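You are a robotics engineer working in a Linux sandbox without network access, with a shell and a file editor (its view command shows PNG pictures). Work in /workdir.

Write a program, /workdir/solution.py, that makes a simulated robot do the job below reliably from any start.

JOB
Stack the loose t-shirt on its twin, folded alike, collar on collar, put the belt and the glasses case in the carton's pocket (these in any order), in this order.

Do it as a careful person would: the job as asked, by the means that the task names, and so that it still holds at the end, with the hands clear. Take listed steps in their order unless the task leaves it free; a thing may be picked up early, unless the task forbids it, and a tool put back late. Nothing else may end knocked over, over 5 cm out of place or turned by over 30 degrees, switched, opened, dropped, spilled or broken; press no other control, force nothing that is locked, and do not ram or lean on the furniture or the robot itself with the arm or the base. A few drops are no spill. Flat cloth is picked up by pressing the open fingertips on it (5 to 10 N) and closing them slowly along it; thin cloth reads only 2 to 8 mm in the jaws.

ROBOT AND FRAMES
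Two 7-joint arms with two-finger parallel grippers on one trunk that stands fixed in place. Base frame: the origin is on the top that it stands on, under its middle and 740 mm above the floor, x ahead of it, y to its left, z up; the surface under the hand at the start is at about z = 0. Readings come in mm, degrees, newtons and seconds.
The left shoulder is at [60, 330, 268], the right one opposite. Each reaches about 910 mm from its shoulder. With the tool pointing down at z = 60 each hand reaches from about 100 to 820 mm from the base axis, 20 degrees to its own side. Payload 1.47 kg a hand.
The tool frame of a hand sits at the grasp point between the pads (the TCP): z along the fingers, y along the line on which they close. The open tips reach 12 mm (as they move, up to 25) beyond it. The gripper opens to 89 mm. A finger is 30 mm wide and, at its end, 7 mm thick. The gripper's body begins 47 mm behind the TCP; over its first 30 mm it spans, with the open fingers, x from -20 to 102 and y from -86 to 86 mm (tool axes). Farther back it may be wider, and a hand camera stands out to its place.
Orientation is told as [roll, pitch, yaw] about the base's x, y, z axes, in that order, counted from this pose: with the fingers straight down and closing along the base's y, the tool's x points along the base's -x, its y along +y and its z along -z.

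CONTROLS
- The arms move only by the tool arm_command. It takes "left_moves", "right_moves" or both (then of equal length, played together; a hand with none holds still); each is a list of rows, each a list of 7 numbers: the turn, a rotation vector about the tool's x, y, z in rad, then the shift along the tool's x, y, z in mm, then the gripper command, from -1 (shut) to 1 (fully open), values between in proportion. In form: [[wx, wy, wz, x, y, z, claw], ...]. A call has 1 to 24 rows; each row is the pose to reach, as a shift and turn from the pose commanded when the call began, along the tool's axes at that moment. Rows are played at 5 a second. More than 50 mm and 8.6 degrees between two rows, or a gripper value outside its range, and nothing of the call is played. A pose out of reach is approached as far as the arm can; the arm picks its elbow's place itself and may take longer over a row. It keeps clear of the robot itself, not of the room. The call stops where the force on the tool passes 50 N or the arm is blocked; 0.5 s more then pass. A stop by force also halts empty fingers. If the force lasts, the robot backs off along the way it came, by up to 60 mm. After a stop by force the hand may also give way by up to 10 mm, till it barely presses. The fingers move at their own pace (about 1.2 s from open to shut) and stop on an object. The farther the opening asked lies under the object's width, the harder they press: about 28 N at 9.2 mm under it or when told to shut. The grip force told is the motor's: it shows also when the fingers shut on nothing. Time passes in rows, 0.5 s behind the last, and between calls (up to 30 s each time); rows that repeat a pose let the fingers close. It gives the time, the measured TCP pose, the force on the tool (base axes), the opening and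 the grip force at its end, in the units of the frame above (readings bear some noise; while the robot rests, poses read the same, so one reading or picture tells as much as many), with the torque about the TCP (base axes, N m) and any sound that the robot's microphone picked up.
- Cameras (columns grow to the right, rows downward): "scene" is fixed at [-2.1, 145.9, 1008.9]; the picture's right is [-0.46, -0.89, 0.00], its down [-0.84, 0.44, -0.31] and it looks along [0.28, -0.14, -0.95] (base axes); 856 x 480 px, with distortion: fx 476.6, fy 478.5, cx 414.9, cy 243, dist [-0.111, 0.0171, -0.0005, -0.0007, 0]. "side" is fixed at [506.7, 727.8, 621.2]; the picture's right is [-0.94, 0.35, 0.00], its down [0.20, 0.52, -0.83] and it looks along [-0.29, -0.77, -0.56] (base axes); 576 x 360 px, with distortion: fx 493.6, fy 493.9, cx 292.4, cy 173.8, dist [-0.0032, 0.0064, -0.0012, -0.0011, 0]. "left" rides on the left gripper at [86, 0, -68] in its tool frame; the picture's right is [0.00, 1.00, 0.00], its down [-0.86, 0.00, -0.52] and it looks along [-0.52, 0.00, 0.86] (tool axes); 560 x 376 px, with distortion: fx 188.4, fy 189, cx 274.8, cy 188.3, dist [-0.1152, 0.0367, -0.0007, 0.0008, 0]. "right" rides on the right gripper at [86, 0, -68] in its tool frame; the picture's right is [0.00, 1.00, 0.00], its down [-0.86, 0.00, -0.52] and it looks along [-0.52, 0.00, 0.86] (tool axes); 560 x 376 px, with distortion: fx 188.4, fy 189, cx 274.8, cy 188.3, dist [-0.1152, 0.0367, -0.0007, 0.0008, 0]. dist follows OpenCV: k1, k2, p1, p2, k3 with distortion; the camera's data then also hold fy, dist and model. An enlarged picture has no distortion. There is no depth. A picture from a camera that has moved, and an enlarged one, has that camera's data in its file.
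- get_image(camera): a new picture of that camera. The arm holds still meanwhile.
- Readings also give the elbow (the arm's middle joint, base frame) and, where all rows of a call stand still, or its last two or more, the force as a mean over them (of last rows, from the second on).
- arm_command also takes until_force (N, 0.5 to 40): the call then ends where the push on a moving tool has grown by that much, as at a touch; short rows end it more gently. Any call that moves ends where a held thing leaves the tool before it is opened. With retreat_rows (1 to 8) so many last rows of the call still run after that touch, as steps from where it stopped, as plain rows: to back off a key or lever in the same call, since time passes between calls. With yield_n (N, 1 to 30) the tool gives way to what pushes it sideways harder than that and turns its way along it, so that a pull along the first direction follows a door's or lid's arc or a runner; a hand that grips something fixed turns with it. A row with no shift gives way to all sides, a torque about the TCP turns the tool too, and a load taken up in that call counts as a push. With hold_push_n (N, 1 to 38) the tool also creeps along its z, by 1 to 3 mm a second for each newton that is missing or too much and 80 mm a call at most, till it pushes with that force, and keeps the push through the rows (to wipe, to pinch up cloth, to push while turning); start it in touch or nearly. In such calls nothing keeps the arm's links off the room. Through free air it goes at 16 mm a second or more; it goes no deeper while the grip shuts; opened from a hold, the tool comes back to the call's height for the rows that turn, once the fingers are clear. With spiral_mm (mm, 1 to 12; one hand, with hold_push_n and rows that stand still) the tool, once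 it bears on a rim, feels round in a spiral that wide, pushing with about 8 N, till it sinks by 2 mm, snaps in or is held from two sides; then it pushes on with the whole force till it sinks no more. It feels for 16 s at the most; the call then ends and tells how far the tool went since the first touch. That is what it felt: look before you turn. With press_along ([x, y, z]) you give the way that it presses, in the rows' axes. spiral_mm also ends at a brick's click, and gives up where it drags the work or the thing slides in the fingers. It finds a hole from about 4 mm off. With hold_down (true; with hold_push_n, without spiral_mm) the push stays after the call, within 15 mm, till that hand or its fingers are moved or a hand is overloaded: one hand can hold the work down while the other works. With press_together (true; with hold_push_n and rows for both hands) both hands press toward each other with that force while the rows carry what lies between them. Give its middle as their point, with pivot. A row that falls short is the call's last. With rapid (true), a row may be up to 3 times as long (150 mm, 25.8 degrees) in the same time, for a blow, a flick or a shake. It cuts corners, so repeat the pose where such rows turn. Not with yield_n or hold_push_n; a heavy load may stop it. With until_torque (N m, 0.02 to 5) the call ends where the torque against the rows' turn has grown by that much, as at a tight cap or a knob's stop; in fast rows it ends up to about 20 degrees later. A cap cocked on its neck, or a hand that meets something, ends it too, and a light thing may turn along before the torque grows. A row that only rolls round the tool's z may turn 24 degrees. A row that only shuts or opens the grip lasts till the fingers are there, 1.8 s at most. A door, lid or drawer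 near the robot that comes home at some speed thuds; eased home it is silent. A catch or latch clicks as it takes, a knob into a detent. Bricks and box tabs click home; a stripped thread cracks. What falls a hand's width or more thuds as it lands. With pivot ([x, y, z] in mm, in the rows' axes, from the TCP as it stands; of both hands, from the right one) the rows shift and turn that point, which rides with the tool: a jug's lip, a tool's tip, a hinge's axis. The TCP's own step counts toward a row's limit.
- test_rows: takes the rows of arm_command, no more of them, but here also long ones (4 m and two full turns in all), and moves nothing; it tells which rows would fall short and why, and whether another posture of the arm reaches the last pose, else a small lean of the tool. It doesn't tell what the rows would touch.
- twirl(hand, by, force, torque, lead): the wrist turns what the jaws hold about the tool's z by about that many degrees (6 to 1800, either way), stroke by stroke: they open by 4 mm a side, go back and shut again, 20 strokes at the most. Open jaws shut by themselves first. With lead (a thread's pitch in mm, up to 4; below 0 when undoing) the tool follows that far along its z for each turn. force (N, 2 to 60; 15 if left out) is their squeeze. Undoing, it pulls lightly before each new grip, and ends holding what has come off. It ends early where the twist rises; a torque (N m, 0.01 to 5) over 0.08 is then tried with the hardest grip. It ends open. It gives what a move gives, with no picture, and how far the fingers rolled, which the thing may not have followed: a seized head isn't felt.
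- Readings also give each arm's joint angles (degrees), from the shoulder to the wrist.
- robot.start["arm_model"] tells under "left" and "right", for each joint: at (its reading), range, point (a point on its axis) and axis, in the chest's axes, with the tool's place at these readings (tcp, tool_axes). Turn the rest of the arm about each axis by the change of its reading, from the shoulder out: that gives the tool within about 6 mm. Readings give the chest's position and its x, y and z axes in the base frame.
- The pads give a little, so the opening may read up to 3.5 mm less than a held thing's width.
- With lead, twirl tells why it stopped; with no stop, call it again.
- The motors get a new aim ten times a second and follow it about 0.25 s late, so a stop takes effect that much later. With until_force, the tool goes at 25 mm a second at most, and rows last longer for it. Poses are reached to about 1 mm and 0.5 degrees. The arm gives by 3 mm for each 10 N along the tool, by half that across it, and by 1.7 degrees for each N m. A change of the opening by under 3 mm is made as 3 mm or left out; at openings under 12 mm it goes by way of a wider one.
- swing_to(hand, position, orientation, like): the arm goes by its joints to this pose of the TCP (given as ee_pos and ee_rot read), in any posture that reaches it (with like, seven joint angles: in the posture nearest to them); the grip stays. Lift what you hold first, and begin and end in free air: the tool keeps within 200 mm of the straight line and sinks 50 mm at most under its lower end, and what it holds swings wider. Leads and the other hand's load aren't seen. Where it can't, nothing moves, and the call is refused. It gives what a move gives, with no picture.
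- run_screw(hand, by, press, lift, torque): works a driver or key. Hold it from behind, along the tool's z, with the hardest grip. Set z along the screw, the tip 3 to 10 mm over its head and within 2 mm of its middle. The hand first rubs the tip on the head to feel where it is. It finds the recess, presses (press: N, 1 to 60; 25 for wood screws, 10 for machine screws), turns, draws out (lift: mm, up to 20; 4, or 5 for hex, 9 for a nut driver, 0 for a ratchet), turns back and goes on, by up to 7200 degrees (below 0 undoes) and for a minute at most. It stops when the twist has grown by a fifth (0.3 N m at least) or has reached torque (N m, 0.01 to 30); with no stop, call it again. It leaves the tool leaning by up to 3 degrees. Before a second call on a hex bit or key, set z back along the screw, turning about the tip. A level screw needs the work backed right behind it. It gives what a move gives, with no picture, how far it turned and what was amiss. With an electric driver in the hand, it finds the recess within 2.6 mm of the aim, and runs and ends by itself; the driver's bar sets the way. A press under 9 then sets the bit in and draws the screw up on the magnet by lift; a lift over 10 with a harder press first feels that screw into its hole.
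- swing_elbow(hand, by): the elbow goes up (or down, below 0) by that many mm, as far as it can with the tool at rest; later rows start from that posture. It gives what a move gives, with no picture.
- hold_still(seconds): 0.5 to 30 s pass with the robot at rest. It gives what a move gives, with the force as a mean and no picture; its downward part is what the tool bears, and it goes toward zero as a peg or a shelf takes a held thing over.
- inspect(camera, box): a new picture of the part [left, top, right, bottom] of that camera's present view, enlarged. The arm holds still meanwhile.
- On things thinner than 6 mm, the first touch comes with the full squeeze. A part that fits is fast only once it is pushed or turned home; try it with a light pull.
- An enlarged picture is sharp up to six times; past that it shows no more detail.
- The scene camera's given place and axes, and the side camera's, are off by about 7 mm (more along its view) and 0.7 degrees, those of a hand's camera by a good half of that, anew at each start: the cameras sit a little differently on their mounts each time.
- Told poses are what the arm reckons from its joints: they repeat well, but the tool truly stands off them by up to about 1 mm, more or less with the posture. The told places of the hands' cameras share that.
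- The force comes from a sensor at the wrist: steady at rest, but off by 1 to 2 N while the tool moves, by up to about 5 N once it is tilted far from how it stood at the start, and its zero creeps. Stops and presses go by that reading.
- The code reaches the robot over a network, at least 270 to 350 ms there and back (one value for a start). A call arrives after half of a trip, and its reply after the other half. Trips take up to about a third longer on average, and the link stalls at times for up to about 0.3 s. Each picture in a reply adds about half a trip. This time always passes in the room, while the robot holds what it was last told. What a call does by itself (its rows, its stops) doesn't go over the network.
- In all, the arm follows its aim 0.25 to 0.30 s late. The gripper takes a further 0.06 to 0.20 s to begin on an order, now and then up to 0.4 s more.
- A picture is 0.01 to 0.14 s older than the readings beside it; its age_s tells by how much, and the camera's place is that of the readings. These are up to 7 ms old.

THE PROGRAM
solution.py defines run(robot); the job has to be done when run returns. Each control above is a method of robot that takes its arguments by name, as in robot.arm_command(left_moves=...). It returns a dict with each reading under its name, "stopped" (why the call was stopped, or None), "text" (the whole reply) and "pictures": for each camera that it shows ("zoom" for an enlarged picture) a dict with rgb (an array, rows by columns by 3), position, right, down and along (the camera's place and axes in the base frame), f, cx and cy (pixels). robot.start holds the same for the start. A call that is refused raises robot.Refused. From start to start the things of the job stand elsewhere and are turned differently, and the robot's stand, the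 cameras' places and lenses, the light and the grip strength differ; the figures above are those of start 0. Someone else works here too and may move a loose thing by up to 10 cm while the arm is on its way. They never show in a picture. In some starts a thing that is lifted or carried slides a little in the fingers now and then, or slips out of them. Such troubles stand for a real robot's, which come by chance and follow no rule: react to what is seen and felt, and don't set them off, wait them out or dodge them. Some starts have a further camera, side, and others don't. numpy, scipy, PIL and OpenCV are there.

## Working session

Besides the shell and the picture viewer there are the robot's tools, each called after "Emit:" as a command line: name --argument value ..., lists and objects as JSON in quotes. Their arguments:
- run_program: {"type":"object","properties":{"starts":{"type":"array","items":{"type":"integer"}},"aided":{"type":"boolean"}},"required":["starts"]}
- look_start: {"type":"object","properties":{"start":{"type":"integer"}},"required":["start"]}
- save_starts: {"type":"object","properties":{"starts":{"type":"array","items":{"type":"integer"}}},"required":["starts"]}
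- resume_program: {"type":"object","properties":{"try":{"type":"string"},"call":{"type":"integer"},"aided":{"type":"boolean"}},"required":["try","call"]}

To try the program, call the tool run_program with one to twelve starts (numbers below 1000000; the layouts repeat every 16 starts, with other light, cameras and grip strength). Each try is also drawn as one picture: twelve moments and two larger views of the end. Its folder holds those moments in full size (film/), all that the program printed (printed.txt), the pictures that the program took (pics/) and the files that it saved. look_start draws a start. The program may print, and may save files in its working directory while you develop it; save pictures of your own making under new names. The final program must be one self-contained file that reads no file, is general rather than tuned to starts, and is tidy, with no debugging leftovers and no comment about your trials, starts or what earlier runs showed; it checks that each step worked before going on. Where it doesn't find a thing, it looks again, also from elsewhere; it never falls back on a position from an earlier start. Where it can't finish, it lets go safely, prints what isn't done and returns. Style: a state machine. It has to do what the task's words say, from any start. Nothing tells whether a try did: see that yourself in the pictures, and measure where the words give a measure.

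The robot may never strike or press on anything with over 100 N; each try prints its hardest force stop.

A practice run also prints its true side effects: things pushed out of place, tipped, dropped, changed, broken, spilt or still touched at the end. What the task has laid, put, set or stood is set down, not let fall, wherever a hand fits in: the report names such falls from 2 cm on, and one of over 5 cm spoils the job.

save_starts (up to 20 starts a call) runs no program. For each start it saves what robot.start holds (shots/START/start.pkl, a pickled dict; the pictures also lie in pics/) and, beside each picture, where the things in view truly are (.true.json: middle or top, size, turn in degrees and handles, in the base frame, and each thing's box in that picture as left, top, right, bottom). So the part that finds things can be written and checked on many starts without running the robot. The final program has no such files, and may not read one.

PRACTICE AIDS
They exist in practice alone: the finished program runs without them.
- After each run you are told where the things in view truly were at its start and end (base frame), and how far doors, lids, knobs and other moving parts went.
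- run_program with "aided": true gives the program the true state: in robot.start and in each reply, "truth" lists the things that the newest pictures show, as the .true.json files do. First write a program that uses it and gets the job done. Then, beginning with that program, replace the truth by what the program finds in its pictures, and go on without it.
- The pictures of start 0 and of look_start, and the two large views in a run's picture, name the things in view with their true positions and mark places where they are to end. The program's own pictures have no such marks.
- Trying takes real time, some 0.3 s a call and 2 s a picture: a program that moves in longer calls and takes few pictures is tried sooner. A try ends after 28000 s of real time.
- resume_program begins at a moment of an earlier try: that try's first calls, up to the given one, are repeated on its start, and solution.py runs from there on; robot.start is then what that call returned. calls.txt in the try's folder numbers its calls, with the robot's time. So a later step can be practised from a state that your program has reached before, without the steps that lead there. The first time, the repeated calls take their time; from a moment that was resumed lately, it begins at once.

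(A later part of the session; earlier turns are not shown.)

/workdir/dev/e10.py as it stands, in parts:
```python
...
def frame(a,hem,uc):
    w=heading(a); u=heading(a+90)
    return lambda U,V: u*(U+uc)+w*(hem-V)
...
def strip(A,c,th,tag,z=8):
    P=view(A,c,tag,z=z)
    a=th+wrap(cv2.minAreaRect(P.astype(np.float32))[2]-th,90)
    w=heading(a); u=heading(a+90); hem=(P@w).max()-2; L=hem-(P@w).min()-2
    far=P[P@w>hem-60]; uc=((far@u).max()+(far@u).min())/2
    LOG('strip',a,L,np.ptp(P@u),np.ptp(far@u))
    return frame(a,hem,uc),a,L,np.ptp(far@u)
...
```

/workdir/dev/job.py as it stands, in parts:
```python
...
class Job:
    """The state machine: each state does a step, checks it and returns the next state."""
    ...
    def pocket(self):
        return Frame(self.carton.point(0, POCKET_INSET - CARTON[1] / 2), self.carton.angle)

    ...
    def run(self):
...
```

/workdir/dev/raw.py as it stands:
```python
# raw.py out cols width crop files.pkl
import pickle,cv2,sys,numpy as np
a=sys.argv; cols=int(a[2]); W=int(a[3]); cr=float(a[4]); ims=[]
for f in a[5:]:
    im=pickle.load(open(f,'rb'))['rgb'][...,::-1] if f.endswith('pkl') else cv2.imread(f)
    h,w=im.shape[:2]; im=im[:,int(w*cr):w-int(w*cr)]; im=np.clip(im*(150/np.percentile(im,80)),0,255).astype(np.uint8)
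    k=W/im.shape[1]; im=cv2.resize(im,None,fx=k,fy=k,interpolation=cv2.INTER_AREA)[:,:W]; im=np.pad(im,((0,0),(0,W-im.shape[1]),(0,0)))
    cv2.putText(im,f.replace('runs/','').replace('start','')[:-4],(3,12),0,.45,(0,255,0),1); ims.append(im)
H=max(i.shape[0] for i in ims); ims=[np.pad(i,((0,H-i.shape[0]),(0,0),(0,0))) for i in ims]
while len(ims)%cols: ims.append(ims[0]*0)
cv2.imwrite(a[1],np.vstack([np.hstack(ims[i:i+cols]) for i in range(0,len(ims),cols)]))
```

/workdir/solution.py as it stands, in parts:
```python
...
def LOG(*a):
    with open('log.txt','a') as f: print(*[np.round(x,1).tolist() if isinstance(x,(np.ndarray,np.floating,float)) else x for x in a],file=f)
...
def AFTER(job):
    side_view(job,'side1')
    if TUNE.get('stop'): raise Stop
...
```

```bash
cd /workdir; cat dev/core.py
```

```text
from collections import Counter
from contextlib import suppress

import cv2
import numpy as np
from scipy.spatial.transform import Rotation

HANDS = ("left", "right")
SIDE = {"left": 1, "right": -1}
DOWN = np.diag([-1.0, 1.0, -1.0])
TIP = 25.0
GRIPPER = np.array([[102, 22, -72], [102, -22, -72], [102, 22, -115], [102, -22, -115],
                    [20, 70, -75], [20, -70, -75], [-20, 70, -75], [-20, -70, -75]])
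WRIST_BEHIND, WRIST_RADIUS = 290, 58
CAMERA_AT = np.array([86.0, 0.0, -68.0])
CAMERA_AXES = np.array([[0, 1, 0], [-0.857, 0, -0.515], [-0.515, 0, 0.857]])


class Trouble(Exception):
    """A step did not go as planned."""


def heading(deg):
    return np.array([np.cos(np.radians(deg)), np.sin(np.radians(deg))])


def bearing(v):
    return float(np.degrees(np.arctan2(v[1], v[0])))


def wrap(deg, period=360):
    return (deg + period / 2) % period - period / 2


def norm(v):
    return float(np.linalg.norm(v))


def at(xy, z):
    return np.array([xy[0], xy[1], z], float)


def rotation(yaw, lean):
    tilt = Rotation.from_rotvec([lean[1], -lean[0], 0], degrees=True)
    return (tilt * Rotation.from_euler("z", yaw, degrees=True)).as_matrix() @ DOWN


def turn_between(a, b):
    return float(np.degrees(np.arccos(np.clip((np.trace(a.T @ b) - 1) / 2, -1, 1))))


def bulk(turn):
    """How far the gripper and the wrist stand out beyond the fingertips, along the base's x."""
    return max((GRIPPER @ turn[0]).max(), WRIST_RADIUS - WRIST_BEHIND * turn[0, 2])


class Arms:
    """Moves the hands. A hand's state is [x, y, z of the shut fingertips, yaw, lean x, lean y, opening]."""

    def __init__(self, robot):
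        self.robot = robot
        self.reply = robot.start
        self.shoulder = {h: np.array([60.0, 330.0 * SIDE[h], 268.0]) for h in HANDS}
        self.aim, self.state = {}, {}
        self.inner, self.wall = 165.0, np.inf
        for h in HANDS:
            opening = self.opening(h)
            self.state[h] = np.array([0, 0, 0, 0, 0, 0, opening if opening > 15 else 0.0])
            self.resync(h)

    def opening(self, h):
        return self.reply[h + "_opening"]

    def force(self, h):
        return np.array(self.reply[h + "_contact_force"], float)

    def tension(self):
        """How hard what hangs between the two hands pulls each of them inward."""
        return (self.force("right")[1] - self.force("left")[1]) / 2

    def measured(self, h):
        turn = Rotation.from_euler("xyz", self.reply[h + "_ee_rot"], degrees=True)
        return np.array(self.reply[h + "_ee_pos"], float), turn.as_matrix() @ DOWN

    def tip(self, h):
        return self.state[h][:3].copy()

    def azimuth(self, h, xy):
        return bearing(np.asarray(xy)[:2] - self.shoulder[h][:2])

    def unwound(self, h, xy, yaw):
        """The yaw counted so that the wrist gets there without passing its end stop."""
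        back = self.azimuth(h, xy) + 180 * SIDE[h]
        return back + wrap(yaw - back)

    def lean(self, h, tip, yaw, wish=(0, 0)):
        """The lean nearest to the wished one that keeps the wrist in reach and the hand off the wall."""
        wish, outward = np.asarray(wish, float), heading(self.azimuth(h, tip))
        aside = wish - (wish @ outward) * outward
        length = 272 * np.cos(np.radians(norm(aside)))
        t = np.radians(np.arange(-40, 60.1, 0.25))
        flat = norm(tip[:2] - self.shoulder[h][:2]) - length * np.sin(t) - 76 * np.cos(t)
        span = np.hypot(np.hypot(flat, 272 * np.sin(np.radians(norm(aside)))),
                        tip[2] + length * np.cos(t) - 76 * np.sin(t) - self.shoulder[h][2])
        miss = np.maximum(span - 628, 0) + np.maximum(self.inner - flat, 0)
        lean = aside + np.degrees(t[np.argmin(miss + np.abs(t - np.radians(wish @ outward)))]) * outward
        while lean[0] < 45 and tip[0] + bulk(rotation(yaw, lean)) > self.wall - 8:
            lean[0] += 0.5
        return lean

    def pose(self, h, state):
        turn = rotation(state[3], self.lean(h, state[:3], state[3], state[4:6]))
        return state[:3] - TIP * turn[:, 2], turn

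    def resync(self, h):
        place, turn = self.aim[h] = self.measured(h)
        tip, z = place + TIP * turn[:, 2], turn[:, 2]
        lean = np.degrees(np.arccos(np.clip(-z[2], -1, 1))) * heading(bearing(z))
        upright = rotation(0, lean).T @ turn
        self.state[h][:6] = [*tip, self.unwound(h, tip, -bearing(upright[:, 0])), *lean]

    def rejoin(self, h):
        """A stop may leave the hand leaning as its state cannot tell; this turns it back about its tips."""
        *row, claw = self.moves({h: [self.state[h]]})[h + "_moves"][0]
        count = int(max(norm(row[:3]) / 0.05, norm(row[3:]) / 10))
        if count:
            rows = [[v * (i + 1) / count for v in row] + [claw] for i in range(count)]
            self.reply = self.robot.arm_command(**{h + "_moves": rows})
            self.resync(h)

    def grip_pose(self, h, xy, closing):
        """Yaw and lean for a pinch: near the wished line of closing, with both fingertips equally low."""
        outward = self.azimuth(h, xy) + 180
        options = [(abs(off) + 2 * abs(tilt) + 0.02 * abs(wrap(yaw - outward)), yaw, tilt)
                   for off in range(-90, 90, 6) for yaw in (closing + 90 + off, closing - 90 + off)
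                   for tilt in range(-56, 17, 4) if abs(wrap(yaw - outward)) < 150]
        for _, yaw, tilt in sorted(options):
            wish = tilt * heading(yaw)
            if all(norm(self.lean(h, at(xy + shift * heading(yaw + 90), 0), yaw, wish) - wish) < 0.4
                   for shift in (-12, 12)):
                return yaw, wish
        raise Trouble("a place is out of the %s hand's reach" % h)

    def goal(self, h, last, tip=None, yaw=None, lean=None, opening=None):
        state = last.copy()
        if tip is not None:
            state[:3] = tip
        if yaw is not None:
            state[3] = self.unwound(h, state[:2], yaw)
        if lean is not None:
            state[4:6] = lean
        if opening is not None:
            state[6] = opening
        return state

    def plan(self, paths, step):
        """Rows of states for each hand, through the way points (dicts for goal)."""
        now = {h: self.state[h] for h in paths}
        rows = {h: [] for h in paths}
        for points in zip(*paths.values()):
            then = {h: self.goal(h, now[h], **p) for h, p in zip(paths, points)}
            count = max(1, *(int(np.ceil(max(norm((then[h] - now[h])[:3]) / step,
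                                             norm((then[h] - now[h])[3:6]) / 8))) for h in paths))
            while True:
                leg = {h: np.linspace(now[h], then[h], count + 1) for h in paths}
                if all(self.smooth(h, leg[h]) for h in paths):
                    break
                count += 1
            for h in paths:
                rows[h] += list(leg[h][1:])
            now = then
        return rows

    def smooth(self, h, states):
        poses = [self.pose(h, s) for s in states]
        return all(norm(b[0] - a[0]) < 48 and turn_between(a[1], b[1]) < 8.2 for a, b in zip(poses, poses[1:]))

    def moves(self, rows):
        moves = {}
        for h, states in rows.items():
            origin, axes = self.aim[h]
            moves[h + "_moves"] = []
            for state in states:
                place, turn = self.pose(h, state)
                row = [*Rotation.from_matrix(axes.T @ turn).as_rotvec(), *(axes.T @ (place - origin)),
                       np.clip(state[6] / 44.4 - 1, -1, 1)]
                moves[h + "_moves"].append([float(v) for v in row])
        return moves

    def play(self, rows, **options):
        self.reply = self.robot.arm_command(**self.moves(rows), **options)
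        for h, states in rows.items():
            self.state[h] = states[-1].copy()
            self.aim[h] = self.pose(h, states[-1])

    def arrived(self, h):
        place, turn = self.measured(h)
        slack = 1 if "out of reach" in self.reply["text"] else 2
        return norm(place - self.aim[h][0]) < 9 * slack and turn_between(turn, self.aim[h][1]) < 4 * slack

    def move(self, paths, step=45, **options):
        rows = self.plan(paths, step)
        count = len(next(iter(rows.values())))
        for part in np.array_split(np.arange(count), -(-count // 24)):
            self.play({h: [rows[h][i] for i in part] for h in rows}, **options)
            if self.reply["stopped"] or not all(self.arrived(h) for h in rows):
                for h in rows:
                    self.resync(h)
                raise Trouble("a move ended early (%s)" % (self.reply["stopped"] or "out of reach"))

    def go(self, h, tip=None, step=45, **rest):
        self.move({h: [dict(tip=tip, **rest)]}, step)

    def can(self, paths):
        rows = self.plan(paths, 45)
        picks = np.unique(np.linspace(0, len(next(iter(rows.values()))) - 1, 24).round().astype(int))
        reply = self.robot.test_rows(**self.moves({h: [rows[h][i] for i in picks] for h in rows}))
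        return "fall short" not in reply["text"]

    def feel_down(self, h, z, force=5):
        """Lowers the hand to z or to a touch, and tells the height that it came to."""
        step = max(8, (self.tip(h)[2] - z) / 16)
        self.play(self.plan({h: [dict(tip=at(self.tip(h), z))]}, step), until_force=force)
        self.resync(h)
        return self.tip(h)[2]

    def swing(self, h, tip, yaw, lean=(0, 0)):
        """Goes there by the joints, into the plain posture with the elbow up."""
        state = self.goal(h, self.state[h], tip, yaw, lean)
        place, turn = self.pose(h, state)
        azimuth = SIDE[h] * self.azimuth(h, tip)
        like = [-azimuth, 0, 0, 100, 0, 80, SIDE[h] * float(state[3]) - azimuth - 180]
        angles = Rotation.from_matrix(turn @ DOWN).as_euler("xyz", degrees=True)
        self.reply = self.robot.swing_to(hand=h, position=place.tolist(), orientation=angles.tolist(), like=like)
        self.state[h], self.aim[h] = state, (place, turn)
        if self.reply["stopped"] or not self.arrived(h):
            self.resync(h)
            raise Trouble("a swing ended early")

    def rise(self, hands, z):
        for _ in range(3):
            hands = [h for h in hands if self.tip(h)[2] < z - 5]
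            if not hands:
                return
            with suppress(Trouble):
                self.move({h: [dict(tip=at(self.tip(h), z))] for h in hands})
        raise Trouble("a hand cannot rise")

    def straighten(self, h):
        """Brings an arm whose elbow has wandered back to the plain posture."""
        angles = self.reply[h + "_joint angles"]
        if abs(angles[2]) > 50 or abs(angles[4]) > 70:
            self.swing(h, self.tip(h), self.state[h][3], self.state[h][4:6])

    def holds_cloth(self, h, least=0.9):
        return self.state[h][6] < 1 and self.opening(h) > least

    def pinch(self, grips, opening, push=7, top=3, least=0.9):
        """Pinches up cloth. grips: hand -> (place, yaw, lean, side of the finger that stays put or None)."""
        for wider in (0, 8, 16):
            self.pinch_once(grips, opening + wider, push + wider / 8, top)
            grips = {h: grip for h, grip in grips.items() if not self.holds_cloth(h, least if wider < 16 else 0.9)}
            if not grips:
                return
            self.let_go(grips, opening, 30)
        raise Trouble("the fingers caught no cloth")

    def pinch_once(self, grips, opening, push, top):
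        start = {h: at(xy + 9 * np.sin(np.radians(lean)), top + 6 + 9 * np.sin(np.radians(norm(lean))))
                 for h, (xy, yaw, lean, still) in grips.items()}
        self.move({h: [dict(tip=at(start[h], np.clip(self.tip(h)[2], top + 52, 115)), yaw=grips[h][1],
                            lean=grips[h][2], opening=opening), dict(tip=at(start[h], top + 52))] for h in grips})
        self.move({h: [dict(tip=start[h])] for h in grips}, 12, until_force=15)
        rows = {}
        for h, (xy, yaw, lean, still) in grips.items():
            across = heading(yaw + 90)
            shift = 0 * across if still is None else across * np.sign(across @ still) * opening / 2
            parts = [0, 0, 0, 0, 0, 0.17, 0.33, 0.5, 0.67, 0.83, 1, 1, 1]
            rows[h] = [self.goal(h, self.state[h], start[h] + at(shift * p + across * 0.3 * (i % 2), 0),
                                 opening=opening * (1 - p)) for i, p in enumerate(parts)]
        self.play(rows, hold_push_n=push)
        if self.reply["stopped"]:
            for h in grips:
                self.resync(h)
            self.let_go(grips, opening, 30)
            return
        for h in grips:
            place, turn = self.aim[h]
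            sunk = (self.measured(h)[0] - place - 0.8 * self.force(h)) @ turn[:, 2]
            self.aim[h] = (place + sunk * turn[:, 2], turn)
            self.state[h][:3] += sunk * turn[:, 2]

    def carry(self, paths, step=45):
        self.move(paths, step)
        if not all(self.holds_cloth(h) for h in paths):
            raise Trouble("the cloth slipped out")

    def let_go(self, hands, opening=26, rise=70):
        self.move({h: [dict(opening=opening)] * 2 for h in hands})
        self.move({h: [dict(tip=self.tip(h) + [0, 0, up]) for up in (20, rise)] for h in hands})

    def slide_off(self, hands, way, opening, run, up):
        """Opens the hands and draws them off the way that the cloth is to lie."""
        self.move({h: [dict(opening=opening), dict(tip=self.tip(h) + at(way * run, up)),
                       dict(tip=self.tip(h) + at(way * (run + 14), 80))] for h in hands}, 20)


def project(camera, points):
    p = np.atleast_2d(points) - camera["position"]
    depth = np.maximum(p @ camera["along"], 1e-3)
    x, y = p @ camera["right"] / depth, p @ camera["down"] / depth
    if "dist" in camera:
        k1, k2, p1, p2, k3 = camera["dist"]
        r = np.minimum(x * x + y * y, 3.0)
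        x, y = x * k + 2 * p1 * x * y + p2 * (r + 2 * x * x), y * k + p1 * (r + 2 * y * y) + 2 * p2 * x * y
    return np.stack([camera["f"] * x + camera["cx"], camera.get("fy", camera["f"]) * y + camera["cy"]], -1)
```

```bash
cd /workdir; cat dev/see.py; cat dev/dbg2.py dev/var.py dev/build.sh
```

```text
class Frame:
    """A place and a heading on the table; local coordinates are (ahead, to the left)."""

    def __init__(self, origin, angle):
        self.origin, self.angle = np.array(origin[:2], float), float(angle)
        self.ahead, self.left = heading(angle), heading(angle + 90)

    def point(self, ahead, left):
        return self.origin + ahead * self.ahead + left * self.left

    def local(self, points):
        return (np.asarray(points)[..., :2] - self.origin) @ np.stack([self.ahead, self.left], -1)


class Box(Frame):
    """The smallest rectangle round some points, headed as near to the given angle as it can be."""

    def __init__(self, points, angle=0):
        tilt = cv2.minAreaRect(np.asarray(points, np.float32))[2]
        super().__init__((0, 0), angle + wrap(tilt - angle, 90))
        local = self.local(points)
        self.origin = self.point(*(local.min(0) + local.max(0)) / 2)
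        self.size = np.ptp(local, axis=0)
        self.outline = points

    def gap(self, points):
        """How far points lie outside of the rectangle; below 0 inside."""
        over = np.abs(self.local(points)) - self.size / 2
        return np.linalg.norm(np.maximum(over, 0), axis=-1) + np.minimum(over.max(-1), 0)


def area(outline):
    return cv2.contourArea(outline.astype(np.float32))


def disc(size):
    return cv2.getStructuringElement(cv2.MORPH_ELLIPSE, (size, size))


def grown(mask, size):
    return cv2.dilate(mask.astype(np.uint8), disc(size)) > 0


def table_colour(rgb):
    rgb = cv2.GaussianBlur(rgb.astype(np.float32), (0, 0), 1).reshape(-1, 3)
    pale = rgb[(np.ptp(rgb, axis=1) < 0.3 * rgb.max(1)) & (rgb.max(1) < 250)]
    return np.median(pale[pale.sum(1) >= np.median(pale.sum(1))], axis=0)


class Plan:
    """A picture redrawn as the level plane at height z seen from above, a pixel to the millimetre."""

    def __init__(self, camera, white, middle, half, z):
        rows, columns = (np.arange(-h, h + 1) + int(m) for m, h in zip(middle, half))
        self.xy = np.stack(np.meshgrid(rows, columns, indexing="ij"), -1).astype(float)
        points = np.insert(self.xy.reshape(-1, 2), 2, z, axis=1)
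        pixels = project(camera, points).astype(np.float32).reshape(self.xy.shape)
        self.seen = ((pixels > 1) & (pixels < np.array(camera["rgb"].shape[1::-1]) - 2)).all(-1)
        rgb = cv2.remap(camera["rgb"], pixels, None, cv2.INTER_LINEAR).astype(np.float32)
        r, g, b = np.moveaxis(cv2.GaussianBlur(rgb, (0, 0), 1) / white, -1, 0)
        self.light = (r + g + b) / 3
        red, yellow = (r - g) / (r + g + 0.02), (g - b) / (g + b + 0.02)
        self.shirt = (yellow > 0.3) & (red > 0) & (red < 0.3) & (self.light > 0.18)
        self.card = (red > 0.06) & (red < 0.2) & (yellow > 0.8 * red) & (yellow < 0.3)
        self.sail = (red > 0.32) & (self.light > 0.25)
        self.teal = (red < -0.15) & (yellow < 0.01) & (yellow > 0.35 * red)
        self.leather = (red > 0.06) & (red < 0.25) & (yellow > 0.1 * red) & (yellow < 0.75 * red)
        self.coloured = (np.hypot(red, yellow) > 0.06) & (self.light > 0.15)

    def outlines(self, mask, least, join=1, trim=3):
        """Outlines of the mask's patches, largest first, with gaps joined and narrow spurs trimmed."""
        mask = cv2.morphologyEx(mask.astype(np.uint8), cv2.MORPH_CLOSE, disc(join))
        cv2.drawContours(mask, cv2.findContours(mask, cv2.RETR_EXTERNAL, cv2.CHAIN_APPROX_NONE)[0], -1, 1, -1)
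        mask = cv2.morphologyEx(mask, cv2.MORPH_OPEN, disc(trim))
        found = [self.xy[c[:, 0, 1], c[:, 0, 0]]
                 for c in cv2.findContours(mask, cv2.RETR_EXTERNAL, cv2.CHAIN_APPROX_NONE)[0]]
        return sorted((c for c in found if area(c) > least), key=area, reverse=True)

    def pixels(self, points):
        index = np.round(points - self.xy[0, 0]).astype(int)
        return tuple(np.clip(index, 0, np.array(self.seen.shape) - 1).T)

    def whole(self, outline):
        inner = cv2.erode(self.seen.astype(np.uint8), disc(9), borderValue=0)
        return bool(inner[self.pixels(outline)].all())

    def within(self, outline):
        corners = np.round(outline - self.xy[0, 0]).astype(np.int32)[:, ::-1]
        return cv2.fillPoly(np.zeros(self.seen.shape, np.uint8), [corners], 1) > 0


def find_carton(plan):
    """Cloth may hang over the carton, and small things may stand against it."""
    bare = plan.card & ~grown(cv2.morphologyEx(plan.shirt.astype(np.uint8), cv2.MORPH_OPEN, disc(9)), 9)
    for outline in plan.outlines(plan.card | plan.shirt, 60000, join=5, trim=61):
        parts = plan.outlines(bare & grown(plan.within(outline), 5), 1500, trim=9)
        if parts:
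            box = Box(np.vstack(parts))
            if np.abs(box.size - CARTON).max() < 30 and plan.whole(box.outline):
                return box


def find_wall(plan):
    """The wall behind the table meets it in a dark line."""
    light = np.percentile(plan.light, 70, axis=1).astype(np.float32)[:, None]
    dip = cv2.morphologyEx(light, cv2.MORPH_BLACKHAT, np.ones((61, 1), np.uint8))
    return plan.xy[np.argmax(dip), 0, 0] - 10 if dip.max() > 0.04 else plan.xy[-1, 0, 0]


def find_case(plan):
    for outline in plan.outlines(plan.teal, 2500, join=7, trim=9):
        box = Box(outline)
        if box.size[1] > box.size[0]:
            box = Box(outline, box.angle + 90)
        if 100 < box.size[0] < 170 and 30 < box.size[1] < 85:
            return box


def find_belt(plan):
    for outline in plan.outlines(plan.leather, 1200, join=13, trim=21):
        box = Box(outline)
        if box.size.min() > 38 and box.size.max() < 90:
            return box

import time, pickle, os, sys
def LOG(*a):
    with open('log.txt','a') as f: print(*[np.round(x,1).tolist() if isinstance(x,(np.ndarray,np.floating,float)) else x for x in a],file=f)
def startno(): return int(os.getcwd().split('start')[-1].split('_')[0])
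class Spy:
    def __init__(s,robot):
        s.r=robot; s.start=robot.start; s.Refused=robot.Refused; s.n=0; s.last=robot.start; s.tag=''; s.job=None
    def __getattr__(s,name):
        def call(**kw):
            t0=time.time(); r=getattr(s.r,name)(**kw); s.n+=1
            if name in('get_image','inspect'):
                p=dict(next(iter(r['pictures'].values()))); p['truth']=r.get('truth'); p['cam']=kw['camera']; E=s.job.eyes[kw['camera']]; p['white']=E.white; p['bias']=E.bias.copy(); p['yaw']=s.job.arms.state[kw['camera']][3]
                fr=sys._getframe(); names=[]
                while fr: names.append(fr.f_code.co_name); fr=fr.f_back
                st=names[names.index('run')-1]
                f='p%03d_%s'%(s.n,s.tag or st); s.tag=''; pickle.dump(p,open(f+'.pkl','wb'))
                want=[np.array(t[k]).astype(int).tolist() for t in r.get('truth') or [] if 'neck' in t and st in('read_shirt','check_stack') for k in('own_corners','neck','corners','top_z')]
                want+=[(t['name'][:4],t['centre'],t['yaw'],t['tilt']) for t in r.get('truth') or [] if t['name'] in ('belt','glasses case') and st in('find_thing','grasp','stow','check_pocket')]
                LOG(s.n,'pic',f,str(want).replace(', ',',').replace('.0',''))
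            elif name=='test_rows': LOG(s.n,name,r['text'][:300])
            else:
                s.last=r
                hs=[h for h in HANDS if h+'_moves' in kw or kw.get('hand')==h]
                extra=[l[:200] for l in r['text'].split('\n') if not l.startswith(('left_','right_','chest','time')) and 'joints allow' not in l]
                LOG(s.n,'push' if 'hold_push_n' in kw else name[:5],'t=%.0f'%r['time_s'],*[f"{h[0]}{np.round(r[h+'_ee_pos']).astype(int).tolist()} F{np.round(r[h+'_contact_force']).astype(int).tolist()} o{r[h+'_opening']} j{np.round(r[h+'_joint angles']).astype(int).tolist()}".replace(', ',',') for h in hs],*extra)
            return r
        return call
def SNAP(job,h,tag):
    if tag in SNAPS: job.robot.tag=tag; job.robot.inspect(camera=h,box=[150,130,410,330])
def side_view(job,tag):
    c=job.twin().origin
    job.eye.go(c+(20,-260),yaw=90,lean=-15,height=230); job.robot.tag=tag; job.eye.close(c,(150,130),40)
class Stop(BaseException): pass
TUNE={}
def AFTER(job):
    side_view(job,'side1')
    if TUNE.get('stop'): raise Stop
SNAPS='g'
def run(robot):
    try:
        TUNE.update(VARIANT(startno())); LOG(globals().get("F",{}).get(startno()))
        spy=Spy(robot); spy.job=J=Job(spy)
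        if TUNE.get('things'):
            def skip(): J.stacked=J.laid=J.neat=True; return J.find_thing
            J.read_shirt=skip
        if TUNE.get('hook'): TUNE['hook'](J)
        J.run()
    except Stop: pass
    except Exception as e:
        import traceback; LOG(traceback.format_exc()); print('EXC',repr(e))
STARTS=list(range(384,396))
def VARIANT(n): return {}
cd /workdir; cat dev/core.py dev/see.py dev/job.py dev/dbg2.py dev/var.py > solution.py; python3 -m pyflakes solution.py 2>/dev/null || python3 -c "import solution"
```

```bash
cd /workdir; cat > dev/final.py <<'EOF'
import re
src = open('dev/core.py').read() + open('dev/see.py').read() + open('dev/job.py').read()
out, skip = [], 0
for line in src.split('\n'):
    s = line.strip()
    if skip or s.startswith('LOG(') or s == 'AFTER(self)':
        skip += line.count('(') - line.count(')')
        continue
    out.append(line)
doc = '''"""Folds the loose t-shirt, stacks it on its twin, then puts the glasses case and the belt in the carton's pocket.

Everything is found with the hands' cameras. Lengths are in mm and angles in degrees, in the base frame.
"""
'''
text = doc + '\n'.join(out).rstrip() + '\n\n\ndef run(robot):\n    Job(robot).run()\n'
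open('solution.py', 'w').write(text)
EOF
python3 dev/final.py; python3 -m pyflakes solution.py; python3 -c "import solution"; awk 'length>120{print FILENAME": "FNR": "length}' solution.py; grep -n "LOG\|AFTER" solution.py; wc solution.py; cat dev/mock2.py | head -80; cat dev/edlib.py
```

```text
solution.py: 713: 122
solution.py: 829: 121
solution.py: 850: 138
solution.py: 1057: 124
 1192  6864 57241 solution.py
import sys,os,pickle,numpy as np,cv2
from scipy.spatial.transform import Rotation as R
n=int(sys.argv[1]); os.makedirs('/tmp/m/x_start%d'%n,exist_ok=True); os.chdir('/tmp/m/x_start%d'%n); open('log.txt','w')
sys.path.insert(0,'/workdir'); import solution as S
D=np.diag([-1.,1,-1]); off=300 if n%16 in(8,11) else 0
def rect(c,a,l,w): F=S.Frame(c,a); return [F.point(i*l/2,j*w/2) for i,j in((1,1),(1,-1),(-1,-1),(-1,1))]
class M:
    class Refused(Exception): pass
    def __init__(s):
        s.start=pickle.load(open('/workdir/shots/%d/start.pkl'%(n%16),'rb'))
        s.r={k:v for k,v in s.start.items() if k not in('pictures','truth','arm_model')}; s.r['text']=''; s.r['stopped']=None
        s.shirt=[np.array(p)+(500,-100+off) for p in[(90,-80),(80,50),(-30,110),(-85,70),(-80,-60)]]; s.C=np.array([440.,230+off]); s.case=((200,150+off),20); s.belt=(100,160+off); s.done=set(); s.job=None
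    def state(s):
        f=sys._getframe(); N=[]
        while f:
            N.append(f.f_code.co_name)
            if f.f_code.co_name=='run' and 'self' in f.f_locals: s.job=f.f_locals['self']
            f=f.f_back
        return N
    def arm_command(s,**kw):
        N=s.state(); j=s.job
        for h in('left','right'):
            m=kw.get(h+'_moves')
            if not m: continue
            m=np.array(m); assert len(m)<=24
            z=np.vstack([np.zeros(7),m]); assert np.linalg.norm(np.diff(z[:,3:6],axis=0),axis=1).max()<50
            A=R.from_euler('xyz',s.r[h+'_ee_rot'],degrees=True).as_matrix()@D
            s.r[h+'_ee_pos']=(np.array(s.r[h+'_ee_pos'])+A@m[-1,3:6]-(A[:,2]*kw.get('hold_push_n',0)*0)).tolist()
            s.r[h+'_ee_rot']=R.from_matrix(A@R.from_rotvec(m[-1,:3]).as_matrix()@D).as_euler('xyz',degrees=True).tolist()
            s.r[h+'_opening']=round(max(52 if 'grasp' in N or 'stow' in N else 3,(m[-1,6]+1)*44.4),1); s.r[h+'_contact_force']=[0,-1 if h=='left' else 1,0]
        def sh(c,a,l,r,L=435): F=S.Frame(c,a); s.shirt=[F.point(*p) for p in[(0,l),(0,-r),(-270,-r),(-290,-r-(40 if r>150 else 0)),(-400,-r-(40 if r>150 else 0)),(-L,-50),(-L,50),(-400,l+(40 if l>150 else 0)),(-290,l+(40 if l>150 else 0)),(-270,l)]]
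        if 'spread' in N: s.shirt=[np.array(p)+(0,j.lane) for p in[(580,150),(530,-160),(350,-170),(290,-220),(310,230),(360,180)]]
        if 'flatten' in N: a=np.clip(-j.lane/10,-20,20); sh((600,j.lane+4.4*a),a,159,159)
        if 'fold_first_side' in N: sh((635,j.line),0,*[95,159][::j.side])
        if 'fold_second_side' in N: sh((635,j.line),0,92,90)
        if 'fold_in_half' in N: s.shirt=rect((535,j.line),0,200,182); s.sail=(500,j.line)
        if 'land_strip' in N: s.shirt=None
        if 'slide_carton' in N and 'let_go' in N: s.C=np.array(s.r['left_ee_pos'][:2])+(0,160)
        if 'stow' in N:
            if j.kind.name=='belt': s.belt=s.C+(-68,-119)
            else: s.case=(s.C+(62,-119),0)
        s.r['time_s']+=len(kw.get('right_moves') or kw.get('left_moves'))*.2+.9
        return dict(s.r)
    def test_rows(s,**k): return dict(text='every row is in reach')
    def swing_to(s,hand,position,orientation,like=None):
        s.r[hand+'_ee_pos']=position; s.r[hand+'_ee_rot']=orientation; return dict(s.r)
    def hold_still(s,**k): return dict(s.r)
    def draw(s,f,W,H,h='left'):
        A=R.from_euler('xyz',s.r[h+'_ee_rot'],degrees=True).as_matrix()@D; ax=S.CAMERA_AXES@A.T
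        c=dict(position=np.array(s.r[h+'_ee_pos'])+A@S.CAMERA_AT,right=ax[0],down=ax[1],along=ax[2],f=f,cx=W/2,cy=H/2)
        im=np.full((H,W,3),150,np.uint8)
        def poly(P,z,col): cv2.fillPoly(im,[(S.project(c,[S.at(p,z) for p in P])*16).astype(np.int32)],col,shift=4)
        poly(rect(s.C,0,281,324),45,(100,77,56)); poly(rect(s.C+(0,42),0,219,181),20,(140,100,33)); poly(rect((340,-565+off),0,316,190),25,(55,68,62))
        if s.shirt is not None: poly(s.shirt,4,(140,100,33))
        poly(rect(s.C+(-20,42),0,30,30),20,(170,45,30)); s.shirt is not None and hasattr(s,'sail') and poly(rect(s.sail,0,30,30),20,(170,45,30))
        poly(rect(*s.case,125,50),22,(55,100,106)); poly([np.array(s.belt)+27*S.heading(a) for a in range(0,360,20)],15,(70,54,49))
        return dict(c,rgb=im)
    def inspect(s,camera,box): assert box[2]>box[0] and box[3]>box[1]; return dict(s.r,pictures={'zoom':s.draw(400,1190,800,camera)})
    def get_image(s,camera): return dict(s.r,pictures={camera:s.draw(188,560,376)})
S.Arms.arrived=lambda s,h:True
S.run(M()); L=open('log.txt').readlines()
print(' '.join(l[3:].strip() for l in L if l.startswith('==')),len(L)); print(''.join([l for l in L if l.startswith(('TROUBLE','room'))]+L[-int(os.environ.get('N',2)):])[:3000])
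class Ed:
    def __init__(s,f): s.f=f; s.s=open(f).read()
    def rep(s,a,b,n=1):
        assert s.s.count(a)==n,(a,s.s.count(a)); s.s=s.s.replace(a,b)
    def between(s,a,b,new):
        i=s.s.index(a); j=s.s.index(b,i); s.s=s.s[:i]+new+s.s[j:]
    def save(s): open(s.f,'w').write(s.s)
python3.13: No module named pyflakes
```

```bash
cd /workdir; for s in 391 392; do echo == $s; grep -v "arm_c\|push\|swing\|test_rows" runs/032_start$s/log.txt | cut -c1-260 | head -90; done; ls runs/032_start391; cat runs/032_start391/printed.txt
```

```text
== 391
None
== survey
3 pic p003_survey []
5 pic p005_survey []
== calibrate
7 pic p007_calibrate []
9 pic p009_calibrate []
11 pic p011_calibrate []
== find_room
13 pic p013_find_room []
15 pic p015_find_room []
room 738.0 -446.0 64.0 -191.0 1 -61.0 bias [-3.7, 3.9, 4.5] [-4.7, 42.7] [218.7, 181.2]
== read_shirt
17 pic p017_read_shirt []
shirt x [593.7, -159.2] -24.0 L 207.8 W 184.4 A 24580.0 False False [[73, 87], [92, 92], [92, 63]]
== spread
cuffs [478.9, -25.9] [552.7, -215.3]
half 216 1.6
== read_shirt
41 pic p041_read_shirt []
shirt x [554.0, -215.5] 0.0 L 286.0 W 389.0 A 84690.0 False True [[101, 90], [135, 188], [238, 196]]
== flatten
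== read_shirt
53 pic p053_read_shirt []
shirt x [613.1, -104.2] 19.1 L 430.8 W 316.7 A 132640.5 False True [[156, 157], [157, 159], [177, 157]]
== fold_first_side
neck [-432.1, 9.9]
== read_shirt
65 pic p065_read_shirt []
shirt x [617.0, -109.0] 0.0 L 432.0 W 256.0 A 109500.5 False False [[121, 115], [128, 131], [128, 121]]
== fold_second_side
neck [-430.0, 26.0]
first fold at [113.5, 85.6]
== read_shirt
76 pic p076_read_shirt []
shirt x [624.5, -66.1] 2.6 L 435.7 W 182.2 A 74939.0 False False [[79, 89], [93, 86], [99, 77]]
== fetch_carton
78 pic p078_fetch_carton []
== lift_strip
== land_strip
== check_landing
87 pic p087_check_landing []
88 pic p088_check_landing []
landing 11.4
== fold_over
== stroke
== check_stack
96 pic p096_check_stack []
stack over [[6.9, 4.6], [1.7, 8.1]] sail [11.0, 4.3] 3.3 
tips [114.8, 6.4]
== pat
== check_stack
120 pic p120_check_stack []
stack over [[7.4, 4.6], [4.5, 9.4]] sail [10.6, 2.0] 4.8 
tips [112.8, 4.2]
122 pic p122_side1 []
== return_carton
== find_thing
124 pic p124_find_thing []
== approach
try 254.5 20 -9.7
== grasp
128 pic p128_grasp []
hover [225.6, 304.7] 74.1 [130.5, 45.5] [-0.7, 9.2]
== stow
set down at 3.5
== check_pocket
140 pic p140_check_pocket []
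glasses case 47.0 3.9 [118.7, 48.4] 3.0
== find_thing
142 pic p142_find_thing []
== approach
try 120 0 -24.7
== grasp
146 pic p146_grasp []
hover [176.5, 89.0] -45.0 [54.4, 53.0] [1.5, -0.0]
== stow
set down at 1.1
== check_pocket
158 pic p158_check_pocket []
glasses case 47.0 4.1 [119.0, 48.4] 3.3
belt -75.1 6.0 [52.2, 51.9] 18.4
== finish
== 392
None
== survey
3 pic p003_survey []
5 pic p005_survey []
== calibrate
7 pic p007_calibrate []
9 pic p009_calibrate []
11 pic p011_calibrate []
== find_room
13 pic p013_find_room []
15 pic p015_find_room []
room 739.0 -143.0 368.0 112.5 -1 15 bias [-3.3, -2.4, 2.9] [-5.3, 43.3] [220.6, 181.8]
== read_shirt
17 pic p017_read_shirt []
shirt x [614.4, 219.0] 5.1 L 205.5 W 183.0 A 28171.0 False False [[76, 86], [91, 91], [91, 65]]
== spread
cuffs [450.7, 279.5] [605.8, 150.3]
half 208 1.2
== read_shirt
39 pic p039_read_shirt []
shirt x [551.0, 102.0] 0.0 L 270.0 W 400.0 A 83795.5 False True [[100, 165], [123, 195], [226, 207]]
== flatten
== read_shirt
51 pic p051_read_shirt []
shirt x [609.5, 56.4] -11.2 L 430.8 W 319.5 A 133554.5 False True [[158, 154], [161, 160], [180, 158]]
== fold_first_side
neck [-430.5, 6.6]
== read_shirt
63 pic p063_read_shirt []
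shirt x [622.0, 64.0] 0.0 L 428.0 W 244.0 A 106680.5 False False [[115, 117], [123, 120], [144, 120]]
== fold_second_side
neck [-429.5, -27.5]
first fold at [89.6, 80.5]
== read_shirt
75 pic p075_read_shirt []
shirt x [628.5, 30.0] -1.2 L 432.6 W 180.1 A 75012.0 False False [[84, 83], [88, 90], [89, 93]]
== fetch_carton
77 pic p077_fetch_carton []
85 pic p085_fetch_carton []
== read_shirt
87 pic p087_read_shirt []
shirt x [629.0, 28.4] -1.5 L 432.5 W 180.3 A 75088.0 False False [[85, 83], [89, 90], [87, 94]]
== fetch_carton
89 pic p089_fetch_carton []
== lift_strip
== land_strip
== check_landing
98 pic p098_check_landing []
99 pic p099_check_landing []
landing 27.3
== land_strip
== check_landing
103 pic p103_check_landing []
104 pic p104_check_landing []
landing 13.9
== fold_over
== stroke
== check_stack
112 pic p112_check_stack []
stack over [[3.5, -1.2], [-2.0, 1.4]] sail [8.2, 3.3] 1.5 
tips [113.8, 0.2]
== pat
== check_stack
136 pic p136_check_stack []
stack over [[6.0, 3.8], [-4.5, 2.4]] sail [11.7, -0.2] 3.4 
tips [115.3, 4.7]
138 pic p138_side1 []
== return_carton
140 pic p140_return_carton []
148 pic p148_return_carton []
== return_carton
== find_thing
150 pic p150_find_thing []
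== approach
try 171.3 12 -14.4
== grasp
154 pic p154_grasp []
hover [188.0, 439.8] -8.8 [124.4, 46.1] [8.1, -3.7]
== stow
set down at 1.5
== check_pocket
166 pic p166_check_pocket []
glasses case 48.5 6.0 [117.0, 47.0] 0.0
== find_thing
168 pic p168_find_thing []
== approach
try 240 0 -24.0
== grasp
172 pic p172_grasp []
hover [141.7, 601.6] 26.6 [53.7, 54.1] [4.2, -5.4]
calls.txt
film
film.png
log.txt
p003_survey.pkl
p005_survey.pkl
p007_calibrate.pkl
p009_calibrate.pkl
p011_calibrate.pkl
p013_find_room.pkl
p015_find_room.pkl
p017_read_shirt.pkl
p041_read_shirt.pkl
p053_read_shirt.pkl
p065_read_shirt.pkl
p076_read_shirt.pkl
p078_fetch_carton.pkl
p087_check_landing.pkl
p088_check_landing.pkl
p096_check_stack.pkl
p120_check_stack.pkl
p122_side1.pkl
p124_find_thing.pkl
p128_grasp.pkl
p140_check_pocket.pkl
p142_find_thing.pkl
p146_grasp.pkl
p158_check_pocket.pkl
pics
printed.txt
solution.py
```

```bash
cd /workdir; python3 dev/raw.py /tmp/a.png 4 440 0.0 runs/032_start391/p065_read_shirt.pkl runs/032_start391/p076_read_shirt.pkl runs/032_start391/p120_check_stack.pkl runs/032_start391/p122_side1.pkl runs/032_start392/p098_check_landing.pkl runs/032_start392/p103_check_landing.pkl runs/032_start392/p136_check_stack.pkl runs/032_start392/p138_side1.pkl; python3 dev/raw.py /tmp/b.png 4 450 0.0 $(for d in runs/032_start*; do ls $d/p*side1.pkl|tail -1; done)
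```

```text
(no output)
```

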